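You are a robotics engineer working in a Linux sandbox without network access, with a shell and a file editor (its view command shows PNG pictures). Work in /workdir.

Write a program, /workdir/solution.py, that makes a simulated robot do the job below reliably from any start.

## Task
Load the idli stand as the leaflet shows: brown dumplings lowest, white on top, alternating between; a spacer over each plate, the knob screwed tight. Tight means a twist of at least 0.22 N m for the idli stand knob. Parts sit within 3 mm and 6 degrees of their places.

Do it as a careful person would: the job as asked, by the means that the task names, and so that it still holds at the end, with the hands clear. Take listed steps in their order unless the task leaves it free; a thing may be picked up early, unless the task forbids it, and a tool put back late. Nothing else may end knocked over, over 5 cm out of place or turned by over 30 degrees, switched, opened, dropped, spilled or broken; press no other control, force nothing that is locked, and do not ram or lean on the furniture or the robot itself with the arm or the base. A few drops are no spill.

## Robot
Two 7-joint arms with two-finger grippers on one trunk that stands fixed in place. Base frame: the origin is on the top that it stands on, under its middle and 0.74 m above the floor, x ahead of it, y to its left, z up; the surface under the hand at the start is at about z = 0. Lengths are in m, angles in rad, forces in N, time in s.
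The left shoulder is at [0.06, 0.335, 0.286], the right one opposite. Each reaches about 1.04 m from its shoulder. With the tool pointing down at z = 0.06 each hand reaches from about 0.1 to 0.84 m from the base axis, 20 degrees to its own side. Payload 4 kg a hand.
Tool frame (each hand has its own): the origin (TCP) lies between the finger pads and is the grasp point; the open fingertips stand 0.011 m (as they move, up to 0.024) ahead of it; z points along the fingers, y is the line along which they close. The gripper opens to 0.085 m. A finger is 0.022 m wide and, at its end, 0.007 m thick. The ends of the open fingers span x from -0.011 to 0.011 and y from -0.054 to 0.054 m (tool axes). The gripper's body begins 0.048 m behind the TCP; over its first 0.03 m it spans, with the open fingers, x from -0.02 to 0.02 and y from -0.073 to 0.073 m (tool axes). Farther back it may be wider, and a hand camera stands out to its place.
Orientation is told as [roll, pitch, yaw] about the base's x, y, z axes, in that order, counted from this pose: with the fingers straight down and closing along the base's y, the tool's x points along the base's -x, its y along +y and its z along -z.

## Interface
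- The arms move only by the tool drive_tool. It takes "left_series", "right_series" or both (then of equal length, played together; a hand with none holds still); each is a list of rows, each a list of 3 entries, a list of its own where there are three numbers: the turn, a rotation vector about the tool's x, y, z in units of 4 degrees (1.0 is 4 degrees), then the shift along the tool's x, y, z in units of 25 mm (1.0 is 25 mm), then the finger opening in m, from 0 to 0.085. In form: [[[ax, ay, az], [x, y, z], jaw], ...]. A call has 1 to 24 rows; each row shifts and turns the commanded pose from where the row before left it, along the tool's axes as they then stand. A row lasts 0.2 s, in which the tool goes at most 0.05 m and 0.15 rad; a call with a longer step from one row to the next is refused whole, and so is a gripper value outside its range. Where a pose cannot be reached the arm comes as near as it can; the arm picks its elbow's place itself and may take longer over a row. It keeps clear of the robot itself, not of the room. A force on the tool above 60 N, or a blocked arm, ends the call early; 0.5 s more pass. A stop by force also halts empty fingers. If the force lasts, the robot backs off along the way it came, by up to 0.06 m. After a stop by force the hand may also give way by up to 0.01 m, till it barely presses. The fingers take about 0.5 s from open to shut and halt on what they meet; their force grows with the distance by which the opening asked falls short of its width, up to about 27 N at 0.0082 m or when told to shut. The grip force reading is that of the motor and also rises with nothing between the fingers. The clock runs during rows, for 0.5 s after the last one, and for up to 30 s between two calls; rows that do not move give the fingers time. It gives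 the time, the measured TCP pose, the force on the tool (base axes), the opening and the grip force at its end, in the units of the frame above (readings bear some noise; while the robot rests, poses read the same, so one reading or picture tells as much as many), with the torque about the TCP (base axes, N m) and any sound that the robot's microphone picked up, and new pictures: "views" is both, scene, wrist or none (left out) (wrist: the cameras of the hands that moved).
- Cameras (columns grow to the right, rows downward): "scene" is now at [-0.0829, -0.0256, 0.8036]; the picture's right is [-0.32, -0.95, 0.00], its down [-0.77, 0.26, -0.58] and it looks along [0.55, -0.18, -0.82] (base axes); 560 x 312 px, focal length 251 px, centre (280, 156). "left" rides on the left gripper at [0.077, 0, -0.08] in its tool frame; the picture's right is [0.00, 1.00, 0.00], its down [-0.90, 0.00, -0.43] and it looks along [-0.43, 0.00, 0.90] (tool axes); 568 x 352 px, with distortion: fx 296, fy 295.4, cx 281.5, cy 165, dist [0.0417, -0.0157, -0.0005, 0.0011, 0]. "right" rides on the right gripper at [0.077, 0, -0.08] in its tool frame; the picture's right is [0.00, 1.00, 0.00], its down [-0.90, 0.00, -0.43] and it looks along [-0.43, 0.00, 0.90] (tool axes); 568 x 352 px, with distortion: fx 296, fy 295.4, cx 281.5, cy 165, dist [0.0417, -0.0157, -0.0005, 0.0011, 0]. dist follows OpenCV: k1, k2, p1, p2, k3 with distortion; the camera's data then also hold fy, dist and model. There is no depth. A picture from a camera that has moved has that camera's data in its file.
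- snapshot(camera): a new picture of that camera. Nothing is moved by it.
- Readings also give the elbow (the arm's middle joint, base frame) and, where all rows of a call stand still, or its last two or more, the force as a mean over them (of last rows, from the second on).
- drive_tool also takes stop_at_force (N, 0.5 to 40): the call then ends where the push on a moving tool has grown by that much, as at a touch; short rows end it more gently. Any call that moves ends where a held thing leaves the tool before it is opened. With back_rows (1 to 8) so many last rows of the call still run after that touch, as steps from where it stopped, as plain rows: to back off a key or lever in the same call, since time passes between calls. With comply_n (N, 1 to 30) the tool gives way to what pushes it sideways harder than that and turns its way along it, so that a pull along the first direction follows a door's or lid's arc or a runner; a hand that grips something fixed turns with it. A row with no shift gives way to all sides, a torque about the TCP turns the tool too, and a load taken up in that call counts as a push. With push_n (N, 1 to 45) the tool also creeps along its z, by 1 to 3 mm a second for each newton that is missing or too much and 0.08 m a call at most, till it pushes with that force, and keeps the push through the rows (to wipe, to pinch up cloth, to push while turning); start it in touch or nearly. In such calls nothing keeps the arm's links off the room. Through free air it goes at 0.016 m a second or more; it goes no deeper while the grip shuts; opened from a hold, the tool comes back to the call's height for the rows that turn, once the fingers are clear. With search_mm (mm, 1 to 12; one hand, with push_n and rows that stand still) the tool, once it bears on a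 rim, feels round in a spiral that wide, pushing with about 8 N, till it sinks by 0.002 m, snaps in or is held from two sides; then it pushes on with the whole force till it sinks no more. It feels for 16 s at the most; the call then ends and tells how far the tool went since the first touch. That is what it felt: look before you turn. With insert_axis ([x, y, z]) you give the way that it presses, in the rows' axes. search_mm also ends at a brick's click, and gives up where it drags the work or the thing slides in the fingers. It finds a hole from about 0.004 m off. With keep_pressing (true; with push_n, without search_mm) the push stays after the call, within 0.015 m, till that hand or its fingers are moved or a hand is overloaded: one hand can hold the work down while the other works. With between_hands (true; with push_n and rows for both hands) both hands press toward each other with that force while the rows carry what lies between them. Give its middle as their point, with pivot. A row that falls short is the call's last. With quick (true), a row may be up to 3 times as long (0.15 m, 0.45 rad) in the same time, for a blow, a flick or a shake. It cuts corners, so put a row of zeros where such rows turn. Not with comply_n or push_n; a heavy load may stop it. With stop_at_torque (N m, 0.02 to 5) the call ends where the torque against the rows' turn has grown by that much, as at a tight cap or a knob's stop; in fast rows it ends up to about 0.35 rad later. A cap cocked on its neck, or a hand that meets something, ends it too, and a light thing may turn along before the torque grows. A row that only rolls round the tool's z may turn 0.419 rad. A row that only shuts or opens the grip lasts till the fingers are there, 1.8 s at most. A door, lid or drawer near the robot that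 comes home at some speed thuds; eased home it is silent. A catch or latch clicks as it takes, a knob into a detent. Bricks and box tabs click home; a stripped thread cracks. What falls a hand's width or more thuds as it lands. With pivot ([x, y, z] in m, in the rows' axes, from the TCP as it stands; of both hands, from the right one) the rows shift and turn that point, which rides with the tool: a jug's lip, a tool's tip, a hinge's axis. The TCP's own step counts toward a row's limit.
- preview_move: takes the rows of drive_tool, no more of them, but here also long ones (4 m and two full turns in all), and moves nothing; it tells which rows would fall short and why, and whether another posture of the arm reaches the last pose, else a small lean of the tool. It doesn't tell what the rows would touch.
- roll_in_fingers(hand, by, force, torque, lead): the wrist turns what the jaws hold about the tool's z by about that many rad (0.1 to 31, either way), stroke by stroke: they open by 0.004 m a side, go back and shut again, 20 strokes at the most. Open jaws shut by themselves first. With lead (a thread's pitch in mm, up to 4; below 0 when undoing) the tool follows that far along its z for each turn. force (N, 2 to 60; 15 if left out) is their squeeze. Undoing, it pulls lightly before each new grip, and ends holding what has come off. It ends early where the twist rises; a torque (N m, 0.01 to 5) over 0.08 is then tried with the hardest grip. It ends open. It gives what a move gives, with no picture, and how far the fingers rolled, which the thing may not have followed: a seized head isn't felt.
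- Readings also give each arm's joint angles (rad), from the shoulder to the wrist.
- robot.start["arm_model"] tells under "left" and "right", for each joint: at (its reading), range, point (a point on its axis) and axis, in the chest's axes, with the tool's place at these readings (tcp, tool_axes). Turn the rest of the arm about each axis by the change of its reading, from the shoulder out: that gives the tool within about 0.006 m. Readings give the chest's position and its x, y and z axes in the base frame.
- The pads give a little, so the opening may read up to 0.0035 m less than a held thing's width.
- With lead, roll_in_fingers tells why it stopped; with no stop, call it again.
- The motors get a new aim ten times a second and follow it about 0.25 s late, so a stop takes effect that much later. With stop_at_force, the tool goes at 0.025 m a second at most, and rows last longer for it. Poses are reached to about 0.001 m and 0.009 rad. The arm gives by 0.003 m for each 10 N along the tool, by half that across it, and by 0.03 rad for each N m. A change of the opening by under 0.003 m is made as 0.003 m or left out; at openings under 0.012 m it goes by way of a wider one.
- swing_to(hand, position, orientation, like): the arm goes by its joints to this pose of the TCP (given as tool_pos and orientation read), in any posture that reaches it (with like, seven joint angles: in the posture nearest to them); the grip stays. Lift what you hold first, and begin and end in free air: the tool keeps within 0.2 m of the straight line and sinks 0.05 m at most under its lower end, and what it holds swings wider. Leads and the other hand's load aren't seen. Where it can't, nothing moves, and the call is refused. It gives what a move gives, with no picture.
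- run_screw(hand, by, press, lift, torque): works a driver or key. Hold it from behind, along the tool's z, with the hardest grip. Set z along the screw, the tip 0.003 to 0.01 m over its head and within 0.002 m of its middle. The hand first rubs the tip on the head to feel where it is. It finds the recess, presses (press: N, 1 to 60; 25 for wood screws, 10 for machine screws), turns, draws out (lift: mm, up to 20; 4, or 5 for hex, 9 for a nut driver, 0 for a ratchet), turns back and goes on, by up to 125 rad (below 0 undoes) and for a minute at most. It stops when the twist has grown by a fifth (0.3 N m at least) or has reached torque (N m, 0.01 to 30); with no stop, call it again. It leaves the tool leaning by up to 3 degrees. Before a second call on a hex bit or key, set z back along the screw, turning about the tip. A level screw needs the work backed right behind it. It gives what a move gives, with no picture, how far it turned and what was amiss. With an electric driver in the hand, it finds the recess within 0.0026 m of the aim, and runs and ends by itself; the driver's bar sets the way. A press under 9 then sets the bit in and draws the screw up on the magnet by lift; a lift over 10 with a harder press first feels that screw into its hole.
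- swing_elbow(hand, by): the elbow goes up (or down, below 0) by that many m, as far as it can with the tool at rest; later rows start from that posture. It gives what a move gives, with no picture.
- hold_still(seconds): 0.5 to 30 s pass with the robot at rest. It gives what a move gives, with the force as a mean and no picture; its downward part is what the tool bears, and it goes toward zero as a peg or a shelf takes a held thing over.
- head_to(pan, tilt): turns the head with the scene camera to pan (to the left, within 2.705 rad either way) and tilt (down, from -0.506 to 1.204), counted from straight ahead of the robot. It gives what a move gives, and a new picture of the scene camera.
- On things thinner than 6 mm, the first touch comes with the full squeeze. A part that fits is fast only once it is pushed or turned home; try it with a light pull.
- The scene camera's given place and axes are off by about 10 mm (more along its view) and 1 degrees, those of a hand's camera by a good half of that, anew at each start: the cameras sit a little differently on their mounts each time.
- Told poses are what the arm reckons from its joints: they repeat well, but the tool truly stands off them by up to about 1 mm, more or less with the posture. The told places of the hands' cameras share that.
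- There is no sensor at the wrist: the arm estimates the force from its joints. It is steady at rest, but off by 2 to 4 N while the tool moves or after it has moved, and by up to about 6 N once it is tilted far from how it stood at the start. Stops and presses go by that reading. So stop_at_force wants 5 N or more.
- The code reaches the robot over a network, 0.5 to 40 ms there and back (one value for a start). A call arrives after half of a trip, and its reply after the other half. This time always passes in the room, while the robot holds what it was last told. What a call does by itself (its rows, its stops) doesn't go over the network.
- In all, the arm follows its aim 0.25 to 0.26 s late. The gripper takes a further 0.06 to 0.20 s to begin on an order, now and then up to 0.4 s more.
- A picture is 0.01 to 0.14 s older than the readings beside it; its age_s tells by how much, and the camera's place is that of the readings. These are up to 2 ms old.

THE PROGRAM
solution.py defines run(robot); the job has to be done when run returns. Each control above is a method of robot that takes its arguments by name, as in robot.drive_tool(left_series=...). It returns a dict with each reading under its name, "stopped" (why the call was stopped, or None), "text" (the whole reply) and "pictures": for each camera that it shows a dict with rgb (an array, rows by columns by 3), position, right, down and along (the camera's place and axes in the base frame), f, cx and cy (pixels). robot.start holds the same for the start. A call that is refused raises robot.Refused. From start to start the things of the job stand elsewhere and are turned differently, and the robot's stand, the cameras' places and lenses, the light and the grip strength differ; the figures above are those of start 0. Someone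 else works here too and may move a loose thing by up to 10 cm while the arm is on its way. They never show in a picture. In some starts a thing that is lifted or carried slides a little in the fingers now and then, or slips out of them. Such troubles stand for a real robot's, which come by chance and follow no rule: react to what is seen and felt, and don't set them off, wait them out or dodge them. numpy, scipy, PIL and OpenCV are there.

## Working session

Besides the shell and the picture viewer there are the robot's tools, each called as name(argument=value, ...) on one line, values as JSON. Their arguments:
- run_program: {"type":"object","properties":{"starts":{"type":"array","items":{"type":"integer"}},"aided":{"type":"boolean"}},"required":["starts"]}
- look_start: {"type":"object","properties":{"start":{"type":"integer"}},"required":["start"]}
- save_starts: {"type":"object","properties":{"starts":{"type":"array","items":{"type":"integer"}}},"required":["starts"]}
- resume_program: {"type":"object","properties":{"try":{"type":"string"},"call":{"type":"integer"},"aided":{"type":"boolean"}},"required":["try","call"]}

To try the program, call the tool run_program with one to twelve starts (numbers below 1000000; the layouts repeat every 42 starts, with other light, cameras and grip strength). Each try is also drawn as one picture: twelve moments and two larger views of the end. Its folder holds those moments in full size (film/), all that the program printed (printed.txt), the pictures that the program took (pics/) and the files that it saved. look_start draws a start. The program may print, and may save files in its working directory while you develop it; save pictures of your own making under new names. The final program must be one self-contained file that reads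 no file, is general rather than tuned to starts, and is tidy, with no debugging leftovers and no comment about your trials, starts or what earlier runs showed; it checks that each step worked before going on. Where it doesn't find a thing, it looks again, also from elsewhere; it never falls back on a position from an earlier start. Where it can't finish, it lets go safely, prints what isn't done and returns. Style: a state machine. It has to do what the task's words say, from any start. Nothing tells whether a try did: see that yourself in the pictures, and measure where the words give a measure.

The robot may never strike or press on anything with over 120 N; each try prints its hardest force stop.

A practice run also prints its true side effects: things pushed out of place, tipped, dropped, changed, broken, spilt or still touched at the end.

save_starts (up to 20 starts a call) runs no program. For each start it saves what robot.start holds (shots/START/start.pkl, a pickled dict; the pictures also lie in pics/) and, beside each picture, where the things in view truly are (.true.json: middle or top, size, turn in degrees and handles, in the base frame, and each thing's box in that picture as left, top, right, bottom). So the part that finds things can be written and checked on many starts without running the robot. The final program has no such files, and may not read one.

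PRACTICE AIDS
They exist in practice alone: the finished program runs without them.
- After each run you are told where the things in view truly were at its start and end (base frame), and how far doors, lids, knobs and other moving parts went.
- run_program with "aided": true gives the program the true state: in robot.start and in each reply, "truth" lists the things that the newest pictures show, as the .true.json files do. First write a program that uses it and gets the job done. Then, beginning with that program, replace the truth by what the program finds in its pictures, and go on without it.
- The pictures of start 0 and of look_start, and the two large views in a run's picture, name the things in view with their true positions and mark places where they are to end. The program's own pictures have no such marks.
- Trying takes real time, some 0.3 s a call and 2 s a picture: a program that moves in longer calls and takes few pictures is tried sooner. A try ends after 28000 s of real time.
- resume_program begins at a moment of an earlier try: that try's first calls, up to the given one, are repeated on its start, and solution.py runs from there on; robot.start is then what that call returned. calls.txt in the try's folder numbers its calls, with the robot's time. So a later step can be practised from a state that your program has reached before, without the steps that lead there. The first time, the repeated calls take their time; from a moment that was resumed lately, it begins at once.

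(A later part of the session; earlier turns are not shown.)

run_program(starts=[157,163,164,169,171,175,178,180,182,187,191,195])

```text
start 157: the program ran to its end; ended at 1480 s after 909 calls; force stops 0; side effects: none; picture: runs/089_start157/film.png
truly, at the start (base frame, m): idli stand foot middle [0.345, -0.233, 0.081], turned -89.0 degrees; idli plate middle [0.252, -0.016, 0.013], turned -80.0 degrees; brass spacer middle [0.494, -0.183, 0.009], turned -34.0 degrees; ragi dumpling middle [0.276, -0.395, 0.021], turned -82.0 degrees; ragi dumpling middle [0.353, -0.452, 0.021], turned -45.0 degrees; ragi dumpling middle [0.43, -0.51, 0.021], turned -8.0 degrees; ragi dumpling middle [0.306, -0.597, 0.021], turned 29.0 degrees; idli plate middle [0.47, -0.02, 0.013], turned -70.0 degrees; brass spacer middle [0.196, -0.251, 0.009], turned -163.0 degrees; ragi dumpling middle [0.41, -0.375, 0.021], turned 66.0 degrees; rice dumpling middle [0.286, -0.462, 0.021], turned 103.0 degrees; ragi dumpling middle [0.363, -0.519, 0.021], turned 140.0 degrees; rice dumpling middle [0.44, -0.577, 0.021], turned 177.0 degrees; idli plate middle [0.252, 0.262, 0.013], turned -45.0 degrees; brass spacer middle [0.521, -0.347, 0.009], turned -137.0 degrees; rice dumpling middle [0.343, -0.385, 0.021], turned -146.0 degrees
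truly, at the end (base frame, m): idli stand foot middle [0.345, -0.233, 0.081], turned -97.0 degrees; idli plate middle [0.345, -0.233, 0.035], turned -106.0 degrees; ragi dumpling middle [0.305, -0.255, 0.04], turned -31.0 degrees; ragi dumpling middle [0.368, -0.272, 0.041], turned 112.0 degrees; ragi dumpling middle [0.333, -0.277, 0.084], turned 100.0 degrees; idli plate middle [0.345, -0.233, 0.079], turned -61.0 degrees; rice dumpling middle [0.325, -0.192, 0.128], turned 83.0 degrees; rice dumpling middle [0.366, -0.273, 0.128], turned 167.0 degrees; idli plate middle [0.345, -0.233, 0.123], turned 162.0 degrees; brass spacer middle [0.345, -0.233, 0.145], turned -157.0 degrees; rice dumpling middle [0.305, -0.253, 0.128], turned -20.0 degrees; rice dumpling middle [0.385, -0.213, 0.128], turned 17.0 degrees; idli stand knob middle [0.345, -0.233, 0.169], turned 106.0 degrees
PICK: the brown dumpling slipped
PICK: the brown dumpling slipped
CHECK: brown dumpling of tier 1 has to be set right
CHECK: white dumpling of tier 3 has to be set right
The knob bears a twist of 0.28 N m.
The idli stand is loaded and its knob is tight.

start 163: the program ran to its end; ended at 1347 s after 814 calls; force stops 0; side effects: none; picture: runs/089_start163/film.png
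truly, at the start (base frame, m): idli stand foot middle [0.082, 0.206, 0.081], turned 90.0 degrees; idli plate middle [0.258, 0.428, 0.013], turned -8.0 degrees; brass spacer middle [0.4, 0.571, 0.009], turned -17.0 degrees; ragi dumpling middle [0.328, 0.099, 0.021], turned -98.0 degrees; ragi dumpling middle [0.386, 0.022, 0.021], turned -61.0 degrees; ragi dumpling middle [0.444, -0.054, 0.021], turned -24.0 degrees; ragi dumpling middle [0.3, -0.103, 0.021], turned 13.0 degrees; idli plate middle [0.471, 0.438, 0.013], turned -75.0 degrees; brass spacer middle [0.315, 0.232, 0.009], turned -30.0 degrees; ragi dumpling middle [0.462, 0.08, 0.021], turned 50.0 degrees; rice dumpling middle [0.318, 0.032, 0.021], turned 87.0 degrees; ragi dumpling middle [0.376, -0.045, 0.021], turned 124.0 degrees; rice dumpling middle [0.434, -0.122, 0.021], turned 161.0 degrees; idli plate middle [0.558, 0.669, 0.013], turned 72.0 degrees; brass spacer middle [0.329, 0.296, 0.009], turned 116.0 degrees; rice dumpling middle [0.395, 0.09, 0.021], turned -162.0 degrees
truly, at the end (base frame, m): idli stand foot middle [0.129, 0.154, 0.081], turned 80.0 degrees; idli plate middle [0.129, 0.154, 0.035], turned 13.0 degrees; brass spacer middle [0.129, 0.154, 0.145], turned -133.0 degrees; ragi dumpling middle [0.138, 0.109, 0.084], turned 2.0 degrees; ragi dumpling middle [0.105, 0.115, 0.04], turned -89.0 degrees; idli plate middle [0.129, 0.154, 0.079], turned -33.0 degrees; ragi dumpling middle [0.167, 0.13, 0.04], turned 161.0 degrees; rice dumpling middle [0.155, 0.192, 0.128], turned 126.0 degrees; idli plate middle [0.129, 0.154, 0.123], turned -168.0 degrees; rice dumpling middle [0.174, 0.164, 0.084], turned -127.0 degrees; rice dumpling middle [0.168, 0.13, 0.128],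 turned -110.0 degrees; rice dumpling middle [0.09, 0.179, 0.128], turned -106.0 degrees; rice dumpling middle [0.105, 0.116, 0.128], turned 17.0 degrees; idli stand knob middle [0.129, 0.154, 0.169], turned 2.0 degrees
CARRY: the stand is not where it was
PICK: the way down to the spacer has to be planned anew
PICK: the spacer slipped
CHECK: plate of tier 3 has to be set right
CARRY: the stand is not where it was
The knob bears a twist of 0.37 N m.
The idli stand is loaded and its knob is tight.

start 164: the program ran to its end; ended at 1399 s after 836 calls; force stops 0; side effects: none; picture: runs/089_start164/film.png
truly, at the start (base frame, m): idli stand foot middle [0.281, -0.256, 0.081], turned 0.0 degrees; idli plate middle [0.205, -0.071, 0.013], turned -65.0 degrees; ragi dumpling middle [0.367, -0.418, 0.021], turned -96.0 degrees; ragi dumpling middle [0.427, -0.493, 0.021], turned -59.0 degrees; ragi dumpling middle [0.487, -0.568, 0.021], turned -22.0 degrees; ragi dumpling middle [0.344, -0.621, 0.021], turned 15.0 degrees; idli plate middle [0.444, -0.04, 0.013], turned -68.0 degrees; brass spacer middle [0.426, -0.254, 0.009], turned -89.0 degrees; ragi dumpling middle [0.502, -0.433, 0.021], turned 52.0 degrees; rice dumpling middle [0.359, -0.486, 0.021], turned 89.0 degrees; ragi dumpling middle [0.419, -0.561, 0.021], turned 126.0 degrees; rice dumpling middle [0.48, -0.636, 0.021], turned 163.0 degrees; idli plate middle [0.449, 0.228, 0.013], turned -158.0 degrees; rice dumpling middle [0.434, -0.426, 0.021], turned -160.0 degrees; rice dumpling middle [0.494, -0.501, 0.021], turned -123.0 degrees; rice dumpling middle [0.352, -0.553, 0.021], turned -86.0 degrees
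truly, at the end (base frame, m): idli stand foot middle [0.283, -0.252, 0.081], turned -16.0 degrees; idli plate middle [0.283, -0.252, 0.035], turned -41.0 degrees; brass spacer middle [0.283, -0.252, 0.145], turned -100.0 degrees; ragi dumpling middle [0.312, -0.217, 0.084], turned -59.0 degrees; ragi dumpling middle [0.252, -0.286, 0.084], turned 87.0 degrees; idli plate middle [0.282, -0.252, 0.079], turned 3.0 degrees; rice dumpling middle [0.315, -0.283, 0.084], turned 50.0 degrees; ragi dumpling middle [0.287, -0.297, 0.04], turned -159.0 degrees; rice dumpling middle [0.328, -0.25, 0.128], turned -154.0 degrees; idli plate middle [0.283, -0.252, 0.123], turned -132.0 degrees; rice dumpling middle [0.249, -0.221, 0.084], turned -168.0 degrees; rice dumpling middle [0.237, -0.254, 0.128], turned -158.0 degrees; rice dumpling middle [0.281, -0.205, 0.128], turned -53.0 degrees; rice dumpling middle [0.286, -0.297, 0.128], turned 53.0 degrees; idli stand knob middle [0.283, -0.252, 0.169], turned -131.0 degrees
CARRY: the brown dumpling does not sit in the fingers as it did
CHECK: brown dumpling of tier 1 is not seen in its place
The knob bears a twist of 0.38 N m.
The idli stand is loaded and its knob is tight.

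start 169: the program ran to its end; ended at 1618 s after 941 calls; force stops 0; side effects: none; picture: runs/089_start169/film.png
truly, at the start (base frame, m): idli stand foot middle [0.226, 0.198, 0.081], turned 11.0 degrees; idli plate middle [0.218, 0.379, 0.013], turned -80.0 degrees; brass spacer middle [0.409, 0.117, 0.009], turned -147.0 degrees; ragi dumpling middle [0.269, 0.041, 0.021], turned -94.0 degrees; ragi dumpling middle [0.332, -0.031, 0.021], turned -57.0 degrees; ragi dumpling middle [0.395, -0.104, 0.021], turned -20.0 degrees; ragi dumpling middle [0.255, -0.162, 0.021], turned 17.0 degrees; idli plate middle [0.42, 0.38, 0.013], turned -70.0 degrees; brass spacer middle [0.13, -0.044, 0.009], turned 18.0 degrees; ragi dumpling middle [0.405, 0.032, 0.021], turned 54.0 degrees; rice dumpling middle [0.264, -0.027, 0.021], turned 91.0 degrees; ragi dumpling middle [0.327, -0.099, 0.021], turned 128.0 degrees; rice dumpling middle [0.391, -0.172, 0.021], turned 165.0 degrees; idli plate middle [0.24, 0.61, 0.013], turned -124.0 degrees; brass spacer middle [0.382, 0.233, 0.009], turned -159.0 degrees; rice dumpling middle [0.337, 0.037, 0.021], turned -158.0 degrees
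truly, at the end (base frame, m): idli stand foot middle [0.226, 0.195, 0.081], turned 8.0 degrees; idli plate middle [0.225, 0.195, 0.035], turned -91.0 degrees; idli plate middle [0.226, 0.195, 0.079], turned -46.0 degrees; brass spacer middle [0.226, 0.195, 0.145], turned 23.0 degrees; ragi dumpling middle [0.225, 0.147, 0.084], turned -69.0 degrees; rice dumpling middle [0.259, 0.226, 0.128], turned 132.0 degrees; idli plate middle [0.226, 0.195, 0.123], turned -90.0 degrees; rice dumpling middle [0.18, 0.196, 0.084], turned -123.0 degrees; rice dumpling middle [0.193, 0.162, 0.128], turned -83.0 degrees; rice dumpling middle [0.194, 0.226, 0.128], turned -149.0 degrees; rice dumpling middle [0.258, 0.162, 0.128], turned 81.0 degrees; idli stand knob middle [0.226, 0.195, 0.169], turned 91.0 degrees
CARRY: the brown dumpling does not sit in the fingers as it did
CHECK: brown dumpling of tier 1 is not seen in its place
REVIEW: brown dumpling of tier 1 no longer sits well
The knob bears a twist of 0.28 N m.
The idli stand is loaded and its knob is tight.

start 171: the program ran to its end; ended at 1341 s after 825 calls; force stops 0; side effects: none; picture: runs/089_start171/film.png
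truly, at the start (base frame, m): idli stand foot middle [0.271, 0.196, 0.081], turned 176.0 degrees; idli plate middle [0.203, 0.394, 0.013], turned -93.0 degrees; brass spacer middle [0.136, 0.168, 0.009], turned -123.0 degrees; ragi dumpling middle [0.271, -0.004, 0.021], turned -87.0 degrees; ragi dumpling middle [0.343, -0.068, 0.021], turned -50.0 degrees; ragi dumpling middle [0.415, -0.132, 0.021], turned -13.0 degrees; ragi dumpling middle [0.283, -0.208, 0.021], turned 24.0 degrees; idli plate middle [0.42, 0.38, 0.013], turned -70.0 degrees; brass spacer middle [0.117, 0.04, 0.009], turned -86.0 degrees; ragi dumpling middle [0.407, 0.004, 0.021], turned 61.0 degrees; rice dumpling middle [0.275, -0.072, 0.021], turned 98.0 degrees; ragi dumpling middle [0.347, -0.136, 0.021], turned 135.0 degrees; rice dumpling middle [0.419, -0.2, 0.021], turned 172.0 degrees; idli plate middle [0.403, 0.641, 0.013], turned 166.0 degrees; brass spacer middle [0.036, 0.121, 0.009], turned 160.0 degrees; rice dumpling middle [0.339, 0.0, 0.021], turned -151.0 degrees
truly, at the end (base frame, m): idli stand foot middle [0.272, 0.197, 0.081], turned 174.0 degrees; idli plate middle [0.272, 0.197, 0.035], turned -97.0 degrees; ragi dumpling middle [0.279, 0.242, 0.084], turned -64.0 degrees; idli plate middle [0.272, 0.197, 0.079], turned -53.0 degrees; rice dumpling middle [0.317, 0.191, 0.084], turned 14.0 degrees; idli plate middle [0.272, 0.197, 0.123], turned -99.0 degrees; brass spacer middle [0.272, 0.197, 0.145], turned 104.0 degrees; rice dumpling middle [0.243, 0.233, 0.128], turned -18.0 degrees; rice dumpling middle [0.235, 0.171, 0.128], turned -111.0 degrees; rice dumpling middle [0.299, 0.159, 0.128], turned 67.0 degrees; idli stand knob middle [0.272, 0.197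, 0.169], turned 107.0 degrees
PICK: the fingers did not shut on the spacer
PICK: the way down to the spacer has to be planned anew
The knob bears a twist of 0.32 N m.
The idli stand is loaded and its knob is tight.

start 175: the program ran to its end; ended at 1315 s after 801 calls; force stops 0; side effects: none; picture: runs/089_start175/film.png
truly, at the start (base frame, m): idli stand foot middle [0.357, 0.189, 0.081], turned -171.0 degrees; idli plate middle [0.225, 0.401, 0.013], turned -90.0 degrees; ragi dumpling middle [0.256, -0.007, 0.021], turned -85.0 degrees; ragi dumpling middle [0.331, -0.068, 0.021], turned -48.0 degrees; ragi dumpling middle [0.405, -0.129, 0.021], turned -11.0 degrees; ragi dumpling middle [0.276, -0.21, 0.021], turned 26.0 degrees; idli plate middle [0.42, 0.38, 0.013], turned -70.0 degrees; ragi dumpling middle [0.392, 0.006, 0.021], turned 63.0 degrees; rice dumpling middle [0.263, -0.074, 0.021], turned 100.0 degrees; ragi dumpling middle [0.337, -0.136, 0.021], turned 137.0 degrees; rice dumpling middle [0.411, -0.197, 0.021], turned 174.0 degrees; idli plate middle [0.184, 0.666, 0.013], turned -101.0 degrees; rice dumpling middle [0.324, 0.0, 0.021], turned -149.0 degrees; rice dumpling middle [0.398, -0.061, 0.021], turned -112.0 degrees; rice dumpling middle [0.269, -0.142, 0.021], turned -75.0 degrees; rice dumpling middle [0.344, -0.203, 0.021], turned -38.0 degrees
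truly, at the end (base frame, m): idli stand foot middle [0.358, 0.189, 0.081], turned -178.0 degrees; idli plate middle [0.358, 0.189, 0.079], turned -93.0 degrees; brass spacer middle [0.358, 0.189, 0.145], turned 98.0 degrees; idli plate middle [0.357, 0.189, 0.035], turned -47.0 degrees; rice dumpling middle [0.361, 0.235, 0.128], turned -2.0 degrees; rice dumpling middle [0.354, 0.143, 0.128], turned 147.0 degrees; idli plate middle [0.358, 0.189, 0.123], turned -49.0 degrees; rice dumpling middle [0.327, 0.222, 0.084], turned -86.0 degrees; rice dumpling middle [0.388, 0.154, 0.084], turned -97.0 degrees; rice dumpling middle [0.311, 0.193, 0.128], turned -153.0 degrees; rice dumpling middle [0.403, 0.185, 0.128], turned 88.0 degrees; idli stand knob middle [0.358, 0.189, 0.169], turned -16.0 degrees
CHECK: white dumpling of tier 3 has to be set right
The knob bears a twist of 0.53 N m.
The idli stand is loaded and its knob is tight.

start 178: the program ran to its end; ended at 1227 s after 718 calls; force stops 0; side effects: none; picture: runs/089_start178/film.png
truly, at the start (base frame, m): idli stand foot middle [0.695, 0.035, 0.081], turned -101.0 degrees; idli plate middle [0.432, 0.165, 0.013], turned 177.0 degrees; brass spacer middle [0.288, 0.043, 0.009], turned 55.0 degrees; ragi dumpling middle [0.369, -0.044, 0.021], turned 180.0 degrees; ragi dumpling middle [0.3, -0.112, 0.021], turned -143.0 degrees; ragi dumpling middle [0.232, -0.18, 0.021], turned -106.0 degrees; ragi dumpling middle [0.165, -0.044, 0.021], turned -69.0 degrees; idli plate middle [0.728, -0.16, 0.013], turned -161.0 degrees; brass spacer middle [0.311, 0.131, 0.009], turned -110.0 degrees; ragi dumpling middle [0.368, -0.18, 0.021], turned -32.0 degrees; rice dumpling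 middle [0.301, -0.044, 0.021], turned 5.0 degrees; ragi dumpling middle [0.232, -0.112, 0.021], turned 42.0 degrees; rice dumpling middle [0.164, -0.18, 0.021], turned 79.0 degrees; idli plate middle [1.006, -0.195, 0.013], turned -112.0 degrees; brass spacer middle [0.573, 0.081, 0.009], turned -9.0 degrees; rice dumpling middle [0.368, -0.112, 0.021], turned 116.0 degrees
truly, at the end (base frame, m): idli plate middle [0.671, 0.061, 0.079], turned 91.0 degrees; ragi dumpling middle [0.702, 0.093, 0.084], turned 10.0 degrees; idli plate middle [0.67, 0.061, 0.035], turned -134.0 degrees; rice dumpling middle [0.716, 0.062, 0.128], turned 107.0 degrees; idli plate middle [0.67, 0.061, 0.123], turned -45.0 degrees; rice dumpling middle [0.625, 0.062, 0.128], turned -103.0 degrees; rice dumpling middle [0.67, 0.106, 0.128], turned 16.0 degrees; rice dumpling middle [0.672, 0.016, 0.128], turned -18.0 degrees; idli stand knob middle [0.67, 0.061, 0.169], turned 173.0 degrees; leaflet middle [0.53, -0.369, 0.133], turned 178.0 degrees; dumpling tray middle [0.266, -0.112, 0.005], turned 180.0 degrees
PICK: the plate slipped
PICK: the brown dumpling slipped
CHECK: white dumpling of tier 2 has to be set right
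CARRY: the right arm's swing was stopped (stopped (right hand): the held thing left the tool; the commanded pose is now the measured one)
The knob bears a twist of 0.50 N m.
The idli stand is loaded and its knob is tight.

start 180: the program ran to its end; ended at 1313 s after 814 calls; force stops 0; side effects: none; picture: runs/089_start180/film.png
truly, at the start (base frame, m): idli stand foot middle [0.315, -0.267, 0.081], turned -77.0 degrees; idli plate middle [0.248, -0.038, 0.013], turned -100.0 degrees; brass spacer middle [0.422, -0.282, 0.009], turned -16.0 degrees; ragi dumpling middle [0.266, -0.463, 0.021], turned -71.0 degrees; ragi dumpling middle [0.353, -0.505, 0.021], turned -34.0 degrees; ragi dumpling middle [0.439, -0.547, 0.021], turned 3.0 degrees; ragi dumpling middle [0.333, -0.656, 0.021], turned 40.0 degrees; idli plate middle [0.48, -0.027, 0.013], turned -83.0 degrees; brass spacer middle [0.513, -0.334, 0.009], turned -45.0 degrees; ragi dumpling middle [0.395, -0.418, 0.021], turned 77.0 degrees; rice dumpling middle [0.289, -0.527, 0.021], turned 114.0 degrees; ragi dumpling middle [0.375, -0.569, 0.021], turned 151.0 degrees; rice dumpling middle [0.462, -0.611, 0.021], turned -172.0 degrees; idli plate middle [0.346, 0.199, 0.013], turned 165.0 degrees; brass spacer middle [0.172, -0.216, 0.009], turned -80.0 degrees; rice dumpling middle [0.33, -0.441, 0.021], turned -135.0 degrees
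truly, at the end (base frame, m): idli stand foot middle [0.315, -0.268, 0.081], turned -83.0 degrees; idli plate middle [0.315, -0.267, 0.035], turned -127.0 degrees; ragi dumpling middle [0.269, -0.274, 0.04], turned -49.0 degrees; ragi dumpling middle [0.32, -0.312, 0.04], turned -82.0 degrees; ragi dumpling middle [0.287, -0.304, 0.084], turned -176.0 degrees; idli plate middle [0.315, -0.267, 0.079], turned -82.0 degrees; brass spacer middle [0.315, -0.268, 0.145], turned -62.0 degrees; rice dumpling middle [0.309, -0.222, 0.128], turned 178.0 degrees; ragi dumpling middle [0.343, -0.231, 0.084], turned -156.0 degrees; rice dumpling middle [0.321, -0.314, 0.128], turned -81.0 degrees; idli plate middle [0.315, -0.268, 0.123], turned 53.0 degrees; rice dumpling middle [0.268, -0.275, 0.128], turned -88.0 degrees; rice dumpling middle [0.36, -0.262, 0.128], turned 49.0 degrees; idli stand knob middle [0.315, -0.268, 0.169], turned -169.0 degrees
PICK: the right hand did not get there (stopped in row 3 (right hand): the force on the tool changed by as much as was asked; the commanded pose now lies on the row's line, as far along as the tool got)
PICK: the way down to the brown dumpling has to be planned anew
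CHECK: white dumpling of tier 2 has to be set right
CARRY: the right arm's swing was stopped (stopped (right hand): the held thing left the tool; the commanded pose is now the measured one)
PICK: the white dumpling slipped
The knob bears a twist of 0.39 N m.
The idli stand is loaded and its knob is tight.

start 182: the program ran to its end; ended at 1533 s after 852 calls; force stops 0; side effects: none; picture: runs/089_start182/film.png
truly, at the start (base frame, m): idli stand foot middle [0.353, 0.234, 0.081], turned -100.0 degrees; idli plate middle [0.235, 0.427, 0.013], turned -89.0 degrees; ragi dumpling middle [0.321, 0.088, 0.021], turned -108.0 degrees; ragi dumpling middle [0.366, 0.002, 0.021], turned -71.0 degrees; ragi dumpling middle [0.41, -0.083, 0.021], turned -34.0 degrees; ragi dumpling middle [0.26, -0.107, 0.021], turned 3.0 degrees; idli plate middle [0.457, 0.416, 0.013], turned -89.0 degrees; ragi dumpling middle [0.451, 0.047, 0.021], turned 40.0 degrees; rice dumpling middle [0.301, 0.023, 0.021], turned 77.0 degrees; ragi dumpling middle [0.345, -0.063, 0.021], turned 114.0 degrees; rice dumpling middle [0.39, -0.148, 0.021], turned 151.0 degrees; idli plate middle [0.251, 0.68, 0.013], turned 147.0 degrees; rice dumpling middle [0.386, 0.067, 0.021], turned -172.0 degrees; rice dumpling middle [0.431, -0.018, 0.021], turned -135.0 degrees; rice dumpling middle [0.28, -0.042, 0.021], turned -98.0 degrees; rice dumpling middle [0.325, -0.127, 0.021], turned -61.0 degrees
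truly, at the end (base frame, m): idli stand foot middle [0.353, 0.234, 0.081], turned -118.0 degrees; idli plate middle [0.352, 0.234, 0.079], turned -73.0 degrees; ragi dumpling middle [0.33, 0.194, 0.084], turned 93.0 degrees; idli plate middle [0.352, 0.234, 0.035], turned -118.0 degrees; ragi dumpling middle [0.364, 0.189, 0.04], turned -144.0 degrees; idli plate middle [0.352, 0.234, 0.123], turned 62.0 degrees; rice dumpling middle [0.312, 0.255, 0.084], turned -170.0 degrees; rice dumpling middle [0.338, 0.278, 0.128], turned 155.0 degrees; rice dumpling middle [0.308, 0.221, 0.128], turned 152.0 degrees; rice dumpling middle [0.364, 0.191, 0.128], turned 11.0 degrees; idli stand knob middle [0.353, 0.234, 0.169], turned -39.0 degrees; dumpling tray middle [0.355, -0.03, 0.005], turned -108.0 degrees
PICK: the way down to the spacer has to be planned anew
PICK: the left hand did not get there (stopped in row 3 (left hand): the force on the tool changed by as much as was asked; the commanded pose now lies on the row's line, as far along as the tool got)
PICK: the way down to the brown dumpling has to be planned anew
CARRY: the brown dumpling does not sit in the fingers as it did
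CHECK: brown dumpling of tier 1 is not seen in its place
CHECK: white dumpling of tier 3 is not seen in its place
The knob bears a twist of 0.36 N m.
The idli stand is loaded and its knob is tight.

start 187: the program ran to its end; ended at 1358 s after 842 calls; force stops 0; side effects: none; picture: runs/089_start187/film.png
truly, at the start (base frame, m): idli stand foot middle [0.267, 0.178, 0.081], turned 88.0 degrees; idli plate middle [0.221, 0.4, 0.013], turned -101.0 degrees; ragi dumpling middle [0.243, -0.009, 0.021], turned -85.0 degrees; ragi dumpling middle [0.317, -0.071, 0.021], turned -48.0 degrees; ragi dumpling middle [0.39, -0.134, 0.021], turned -11.0 degrees; ragi dumpling middle [0.26, -0.212, 0.021], turned 26.0 degrees; idli plate middle [0.431, 0.38, 0.013], turned -88.0 degrees; brass spacer middle [0.103, 0.093, 0.009], turned -98.0 degrees; ragi dumpling middle [0.379, 0.002, 0.021], turned 63.0 degrees; rice dumpling middle [0.249, -0.077, 0.021], turned 100.0 degrees; ragi dumpling middle [0.322, -0.139, 0.021], turned 137.0 degrees; rice dumpling middle [0.395, -0.201, 0.021], turned 174.0 degrees; idli plate middle [0.356, 0.658, 0.013], turned 89.0 degrees; brass spacer middle [0.445, 0.133, 0.009], turned -34.0 degrees; rice dumpling middle [0.311, -0.004, 0.021], turned -149.0 degrees; rice dumpling middle [0.384, -0.066, 0.021], turned -112.0 degrees
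truly, at the end (base frame, m): idli plate middle [0.267, 0.176, 0.035], turned 144.0 degrees; idli plate middle [0.266, 0.177, 0.079], turned -81.0 degrees; rice dumpling middle [0.259, 0.221, 0.128], turned -11.0 degrees; rice dumpling middle [0.311, 0.183, 0.128], turned -76.0 degrees; idli plate middle [0.266, 0.177, 0.123], turned 144.0 degrees; rice dumpling middle [0.303, 0.149, 0.084], turned -127.0 degrees; rice dumpling middle [0.221, 0.169, 0.128], turned -127.0 degrees; rice dumpling middle [0.273, 0.13, 0.128], turned 40.0 degrees; idli stand knob middle [0.267, 0.177, 0.169], turned -148.0 degrees
CALIBRATE: the plate to measure the camera by is not where it was
CHECK: white dumpling of tier 3 has to be set right
PICK: the white dumpling slipped
The knob bears a twist of 0.45 N m.
The idli stand is loaded and its knob is tight.

start 191: the program ran to its end; ended at 1141 s after 734 calls; force stops 0; side effects: none; picture: runs/089_start191/film.png
truly, at the start (base frame, m): idli stand foot middle [0.548, -0.04, 0.081], turned 179.0 degrees; idli plate middle [0.711, 0.143, 0.013], turned 77.0 degrees; brass spacer middle [0.565, 0.108, 0.009], turned -116.0 degrees; ragi dumpling middle [0.353, -0.046, 0.021], turned -175.0 degrees; ragi dumpling middle [0.292, -0.12, 0.021], turned -138.0 degrees; ragi dumpling middle [0.23, -0.194, 0.021], turned -101.0 degrees; ragi dumpling middle [0.15, -0.065, 0.021], turned -64.0 degrees; idli plate middle [0.752, -0.1, 0.013], turned -162.0 degrees; brass spacer middle [0.43, 0.212, 0.009], turned 39.0 degrees; ragi dumpling middle [0.366, -0.181, 0.021], turned -27.0 degrees; rice dumpling middle [0.285, -0.052, 0.021], turned 10.0 degrees; ragi dumpling middle [0.224, -0.126, 0.021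], turned 47.0 degrees; rice dumpling middle [0.163, -0.2, 0.021], turned 84.0 degrees; idli plate middle [0.982, -0.09, 0.013], turned 155.0 degrees; brass spacer middle [0.605, -0.188, 0.009], turned -172.0 degrees; rice dumpling middle [0.36, -0.114, 0.021], turned 121.0 degrees
truly, at the end (base frame, m): idli stand foot middle [0.549, -0.039, 0.081], turned 161.0 degrees; idli plate middle [0.549, -0.039, 0.079], turned 115.0 degrees; brass spacer middle [0.549, -0.04, 0.057], turned -164.0 degrees; ragi dumpling middle [0.59, -0.021, 0.04], turned -172.0 degrees; idli plate middle [0.549, -0.039, 0.035], turned 160.0 degrees; brass spacer middle [0.548, -0.039, 0.145], turned 9.0 degrees; ragi dumpling middle [0.529, 0.002, 0.04], turned 43.0 degrees; rice dumpling middle [0.59, -0.02, 0.128], turned -85.0 degrees; idli plate middle [0.548, -0.039, 0.123], turned -111.0 degrees; brass spacer middle [0.548, -0.039, 0.101], turned 150.0 degrees; rice dumpling middle [0.506, -0.022, 0.084], turned 101.0 degrees; rice dumpling middle [0.529, 0.003, 0.128], turned -131.0 degrees; rice dumpling middle [0.505, -0.057, 0.128], turned -125.0 degrees; rice dumpling middle [0.567, -0.08, 0.128], turned 104.0 degrees; idli stand knob middle [0.549, -0.039, 0.169], turned -106.0 degrees; leaflet middle [0.538, -0.362, 0.133], turned 180.0 degrees
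The knob bears a twist of 0.33 N m.
The idli stand is loaded and its knob is tight.

start 195: the program ran to its end; ended at 1272 s after 794 calls; force stops 0; side effects: none; picture: runs/089_start195/film.png
truly, at the start (base frame, m): idli stand foot middle [0.413, -0.044, 0.081], turned 1.0 degrees; idli plate middle [0.196, -0.101, 0.013], turned -4.0 degrees; brass spacer middle [0.427, -0.22, 0.009], turned 113.0 degrees; ragi dumpling middle [0.581, -0.057, 0.021], turned 2.0 degrees; ragi dumpling middle [0.646, 0.013, 0.021], turned 39.0 degrees; ragi dumpling middle [0.712, 0.083, 0.021], turned 76.0 degrees; ragi dumpling middle [0.784, -0.05, 0.021], turned 113.0 degrees; idli plate middle [0.215, 0.116, 0.013], turned 9.0 degrees; brass spacer middle [0.503, 0.129, 0.009], turned 79.0 degrees; ragi dumpling middle [0.576, 0.079, 0.021], turned 150.0 degrees; rice dumpling middle [0.648, -0.055, 0.021], turned -173.0 degrees; ragi dumpling middle [0.714, 0.016, 0.021], turned -136.0 degrees; rice dumpling middle [0.78, 0.086, 0.021], turned -99.0 degrees; idli plate middle [0.001, 0.159, 0.013], turned 90.0 degrees; brass spacer middle [0.501, 0.07, 0.009], turned -10.0 degrees; rice dumpling middle [0.578, 0.011, 0.021], turned -62.0 degrees
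truly, at the end (base frame, m): idli stand foot middle [0.414, -0.044, 0.081], turned 2.0 degrees; idli plate middle [0.414, -0.044, 0.035], turned -44.0 degrees; brass spacer middle [0.414, -0.044, 0.101], turned 103.0 degrees; ragi dumpling middle [0.461, -0.043, 0.041], turned 103.0 degrees; ragi dumpling middle [0.367, -0.045, 0.04], turned -39.0 degrees; ragi dumpling middle [0.447, -0.012, 0.084], turned -164.0 degrees; ragi dumpling middle [0.381, -0.078, 0.084], turned 170.0 degrees; idli plate middle [0.414, -0.045, 0.079], turned 1.0 degrees; brass spacer middle [0.414, -0.045, 0.145], turned 108.0 degrees; ragi dumpling middle [0.414, 0.002, 0.04], turned 152.0 degrees; rice dumpling middle [0.447, -0.077, 0.084], turned -104.0 degrees; ragi dumpling middle [0.415, -0.089, 0.04], turned -63.0 degrees; rice dumpling middle [0.46, -0.045, 0.128], turned 2.0 degrees; idli plate middle [0.414, -0.045, 0.123], turned 46.0 degrees; brass spacer middle [0.414, -0.044, 0.057], turned 11.0 degrees; rice dumpling middle [0.382, -0.013, 0.084], turned -51.0 degrees
CARRY: the brown dumpling does not sit in the fingers as it did
CHECK: brown dumpling of tier 1 is not seen in its place
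PICK: the plate slipped
The knob bears a twist of 0.34 N m.
The idli stand is loaded and its knob is tight.
```

```bash
cd /workdir/dev; cat > v9.py <<'E'
import numpy as np,cv2,glob
# start: plates {z:(x,y,yaw)}, dumplings (colour,x,y,z) in mm
D={
157:([(345,-233,-106),(345,-233,-61),(345,-233,162)],"b305,-255,40 b368,-272,41 b333,-277,84 w325,-192,128 w366,-273,128 w305,-253,128 w385,-213,128"),
163:([(129,154,13),(129,154,-33),(129,154,-168)],"b138,109,84 b105,115,40 b167,130,40 w155,192,128 w174,164,84 w168,130,128 w90,179,128 w105,116,128"),
164:([(283,-252,-41),(282,-252,3),(283,-252,-132)],"b312,-217,84 b252,-286,84 w315,-283,84 b287,-297,40 w328,-250,128 w249,-221,84 w237,-254,128 w281,-205,128 w286,-297,128"),
169:([(225,195,-91),(226,195,-46),(226,195,-90)],"b225,147,84 w259,226,128 w180,196,84 w193,162,128 w194,226,128 w258,162,128"),
171:([(272,197,-97),(272,197,-53),(272,197,-99)],"b279,242,84 w317,191,84 w243,233,128 w235,171,128 w299,159,128"),
175:([(357,189,-47),(358,189,-93),(358,189,-49)],"w361,235,128 w354,143,128 w327,222,84 w388,154,84 w311,193,128 w403,185,128"),
178:([(670,61,-134),(671,61,91),(670,61,-45)],"b702,93,84 w716,62,128 w625,62,128 w670,106,128 w672,16,128"),
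180:([(315,-267,-127),(315,-267,-82),(315,-268,53)],"b269,-274,40 b320,-312,40 b287,-304,84 w309,-222,128 b343,-231,84 w321,-314,128 w268,-275,128 w360,-262,128"),
182:([(352,234,-118),(352,234,-73),(352,234,62)],"b330,194,84 b364,189,40 w312,255,84 w338,278,128 w308,221,128 w364,191,128"),
187:([(267,176,144),(266,177,-81),(266,177,144)],"w259,221,128 w311,183,128 w303,149,84 w221,169,128 w273,130,128"),
191:([(549,-39,160),(549,-39,115),(548,-39,-111)],"b590,-21,40 b529,2,40 w590,-20,128 w506,-22,84 w529,3,128 w505,-57,128 w567,-80,128"),
195:([(414,-44,-44),(414,-45,1),(414,-45,46)],"b461,-43,41 b367,-45,40 b447,-12,84 b381,-78,84 b414,2,40 w447,-77,84 b415,-89,40 w460,-45,128 w382,-13,84")}
for s,(P,t) in D.items():
    off=[];col=True;mid={}
    for d in t.split():
        x,y,z=map(int,d[1:].split(',')); k=round((z-40)/44); px,py,a=P[k]; A=np.radians(a+45+90*np.arange(4))
        e=np.hypot(px+46*np.cos(A)-x,py+46*np.sin(A)-y); off.append(e.min())
        if k==1: mid.setdefault(d[0],set()).add(e.argmin()%2)
        else: col&=d[0]=='bw'[k//2]
    col&=all(len(v)==1 for v in mid.values()) and len(set(map(frozenset,mid.values())))==len(mid)
    print(s,len(off),'worst',round(max(off),1),'colours',col,'plate turn errors',[(P[i+1][2]-P[i][2])%90-45 for i in(0,1)])
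ims=[cv2.imread(f'/workdir/runs/089_start{s}/film.png')[620:980,:640] for s in D]
ims=[cv2.resize(i,(533,300),interpolation=cv2.INTER_AREA) for i in ims]
cv2.imwrite('m2.png',np.vstack([np.hstack(ims[i:i+3]) for i in range(0,12,3)]))
ims=[]
for s in D:
    f=sorted(glob.glob(f'/workdir/runs/089_start{s}/film/*.png')); 
    ims.append(f)
print([x.split('/')[-1] for x in ims[0]])
E
./py v9.py
```

```text
157 7 worst 1.4 colours True plate turn errors [0, -2]
163 8 worst 1.2 colours True plate turn errors [-1, 0]
164 9 worst 1.2 colours True plate turn errors [-1, 0]
169 6 worst 2.0 colours True plate turn errors [0, 1]
171 5 worst 2.3 colours True plate turn errors [-1, -1]
175 6 worst 1.4 colours True plate turn errors [-1, -1]
178 5 worst 2.2 colours True plate turn errors [0, -1]
180 8 worst 1.6 colours True plate turn errors [0, 0]
182 6 worst 1.8 colours True plate turn errors [0, 0]
187 5 worst 1.6 colours True plate turn errors [0, 0]
191 7 worst 1.6 colours True plate turn errors [0, -1]
195 9 worst 1.1 colours True plate turn errors [0, 0]
['00_0s.png', '01_35s.png', '02_77s.png', '03_141s.png', '04_228s.png', '05_367s.png', '06_517s.png', '07_711s.png', '08_875s.png', '09_1083s.png', '10_1264s.png', '11_1480s.png']
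```

View /workdir/dev/m2.png

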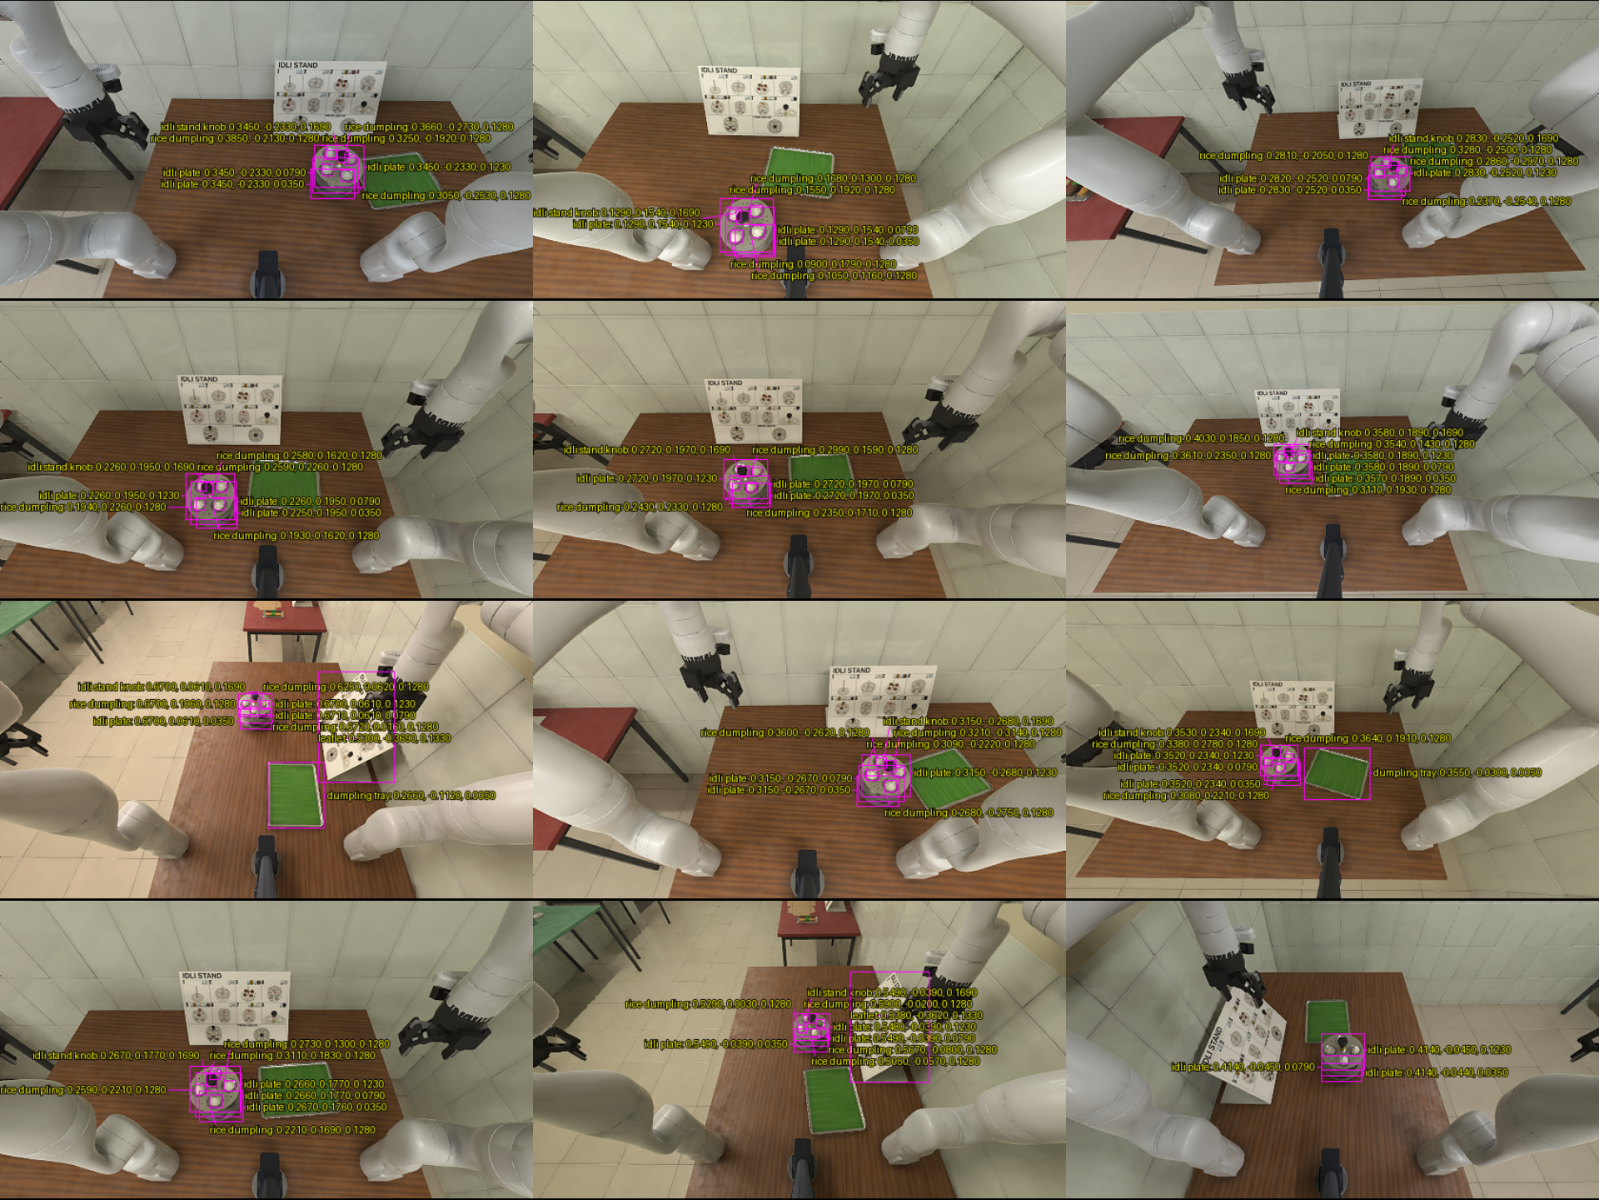

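```bash
cd /workdir && cmp solution.py dev/solution_089.py && echo identical && python -m py_compile solution.py && echo compiles && wc -l solution.py && grep -nE "open\(|pickle|truth|imwrite|np\.(load|save)" solution.py | head
```

```text
identical
compiles
2729 solution.py
```

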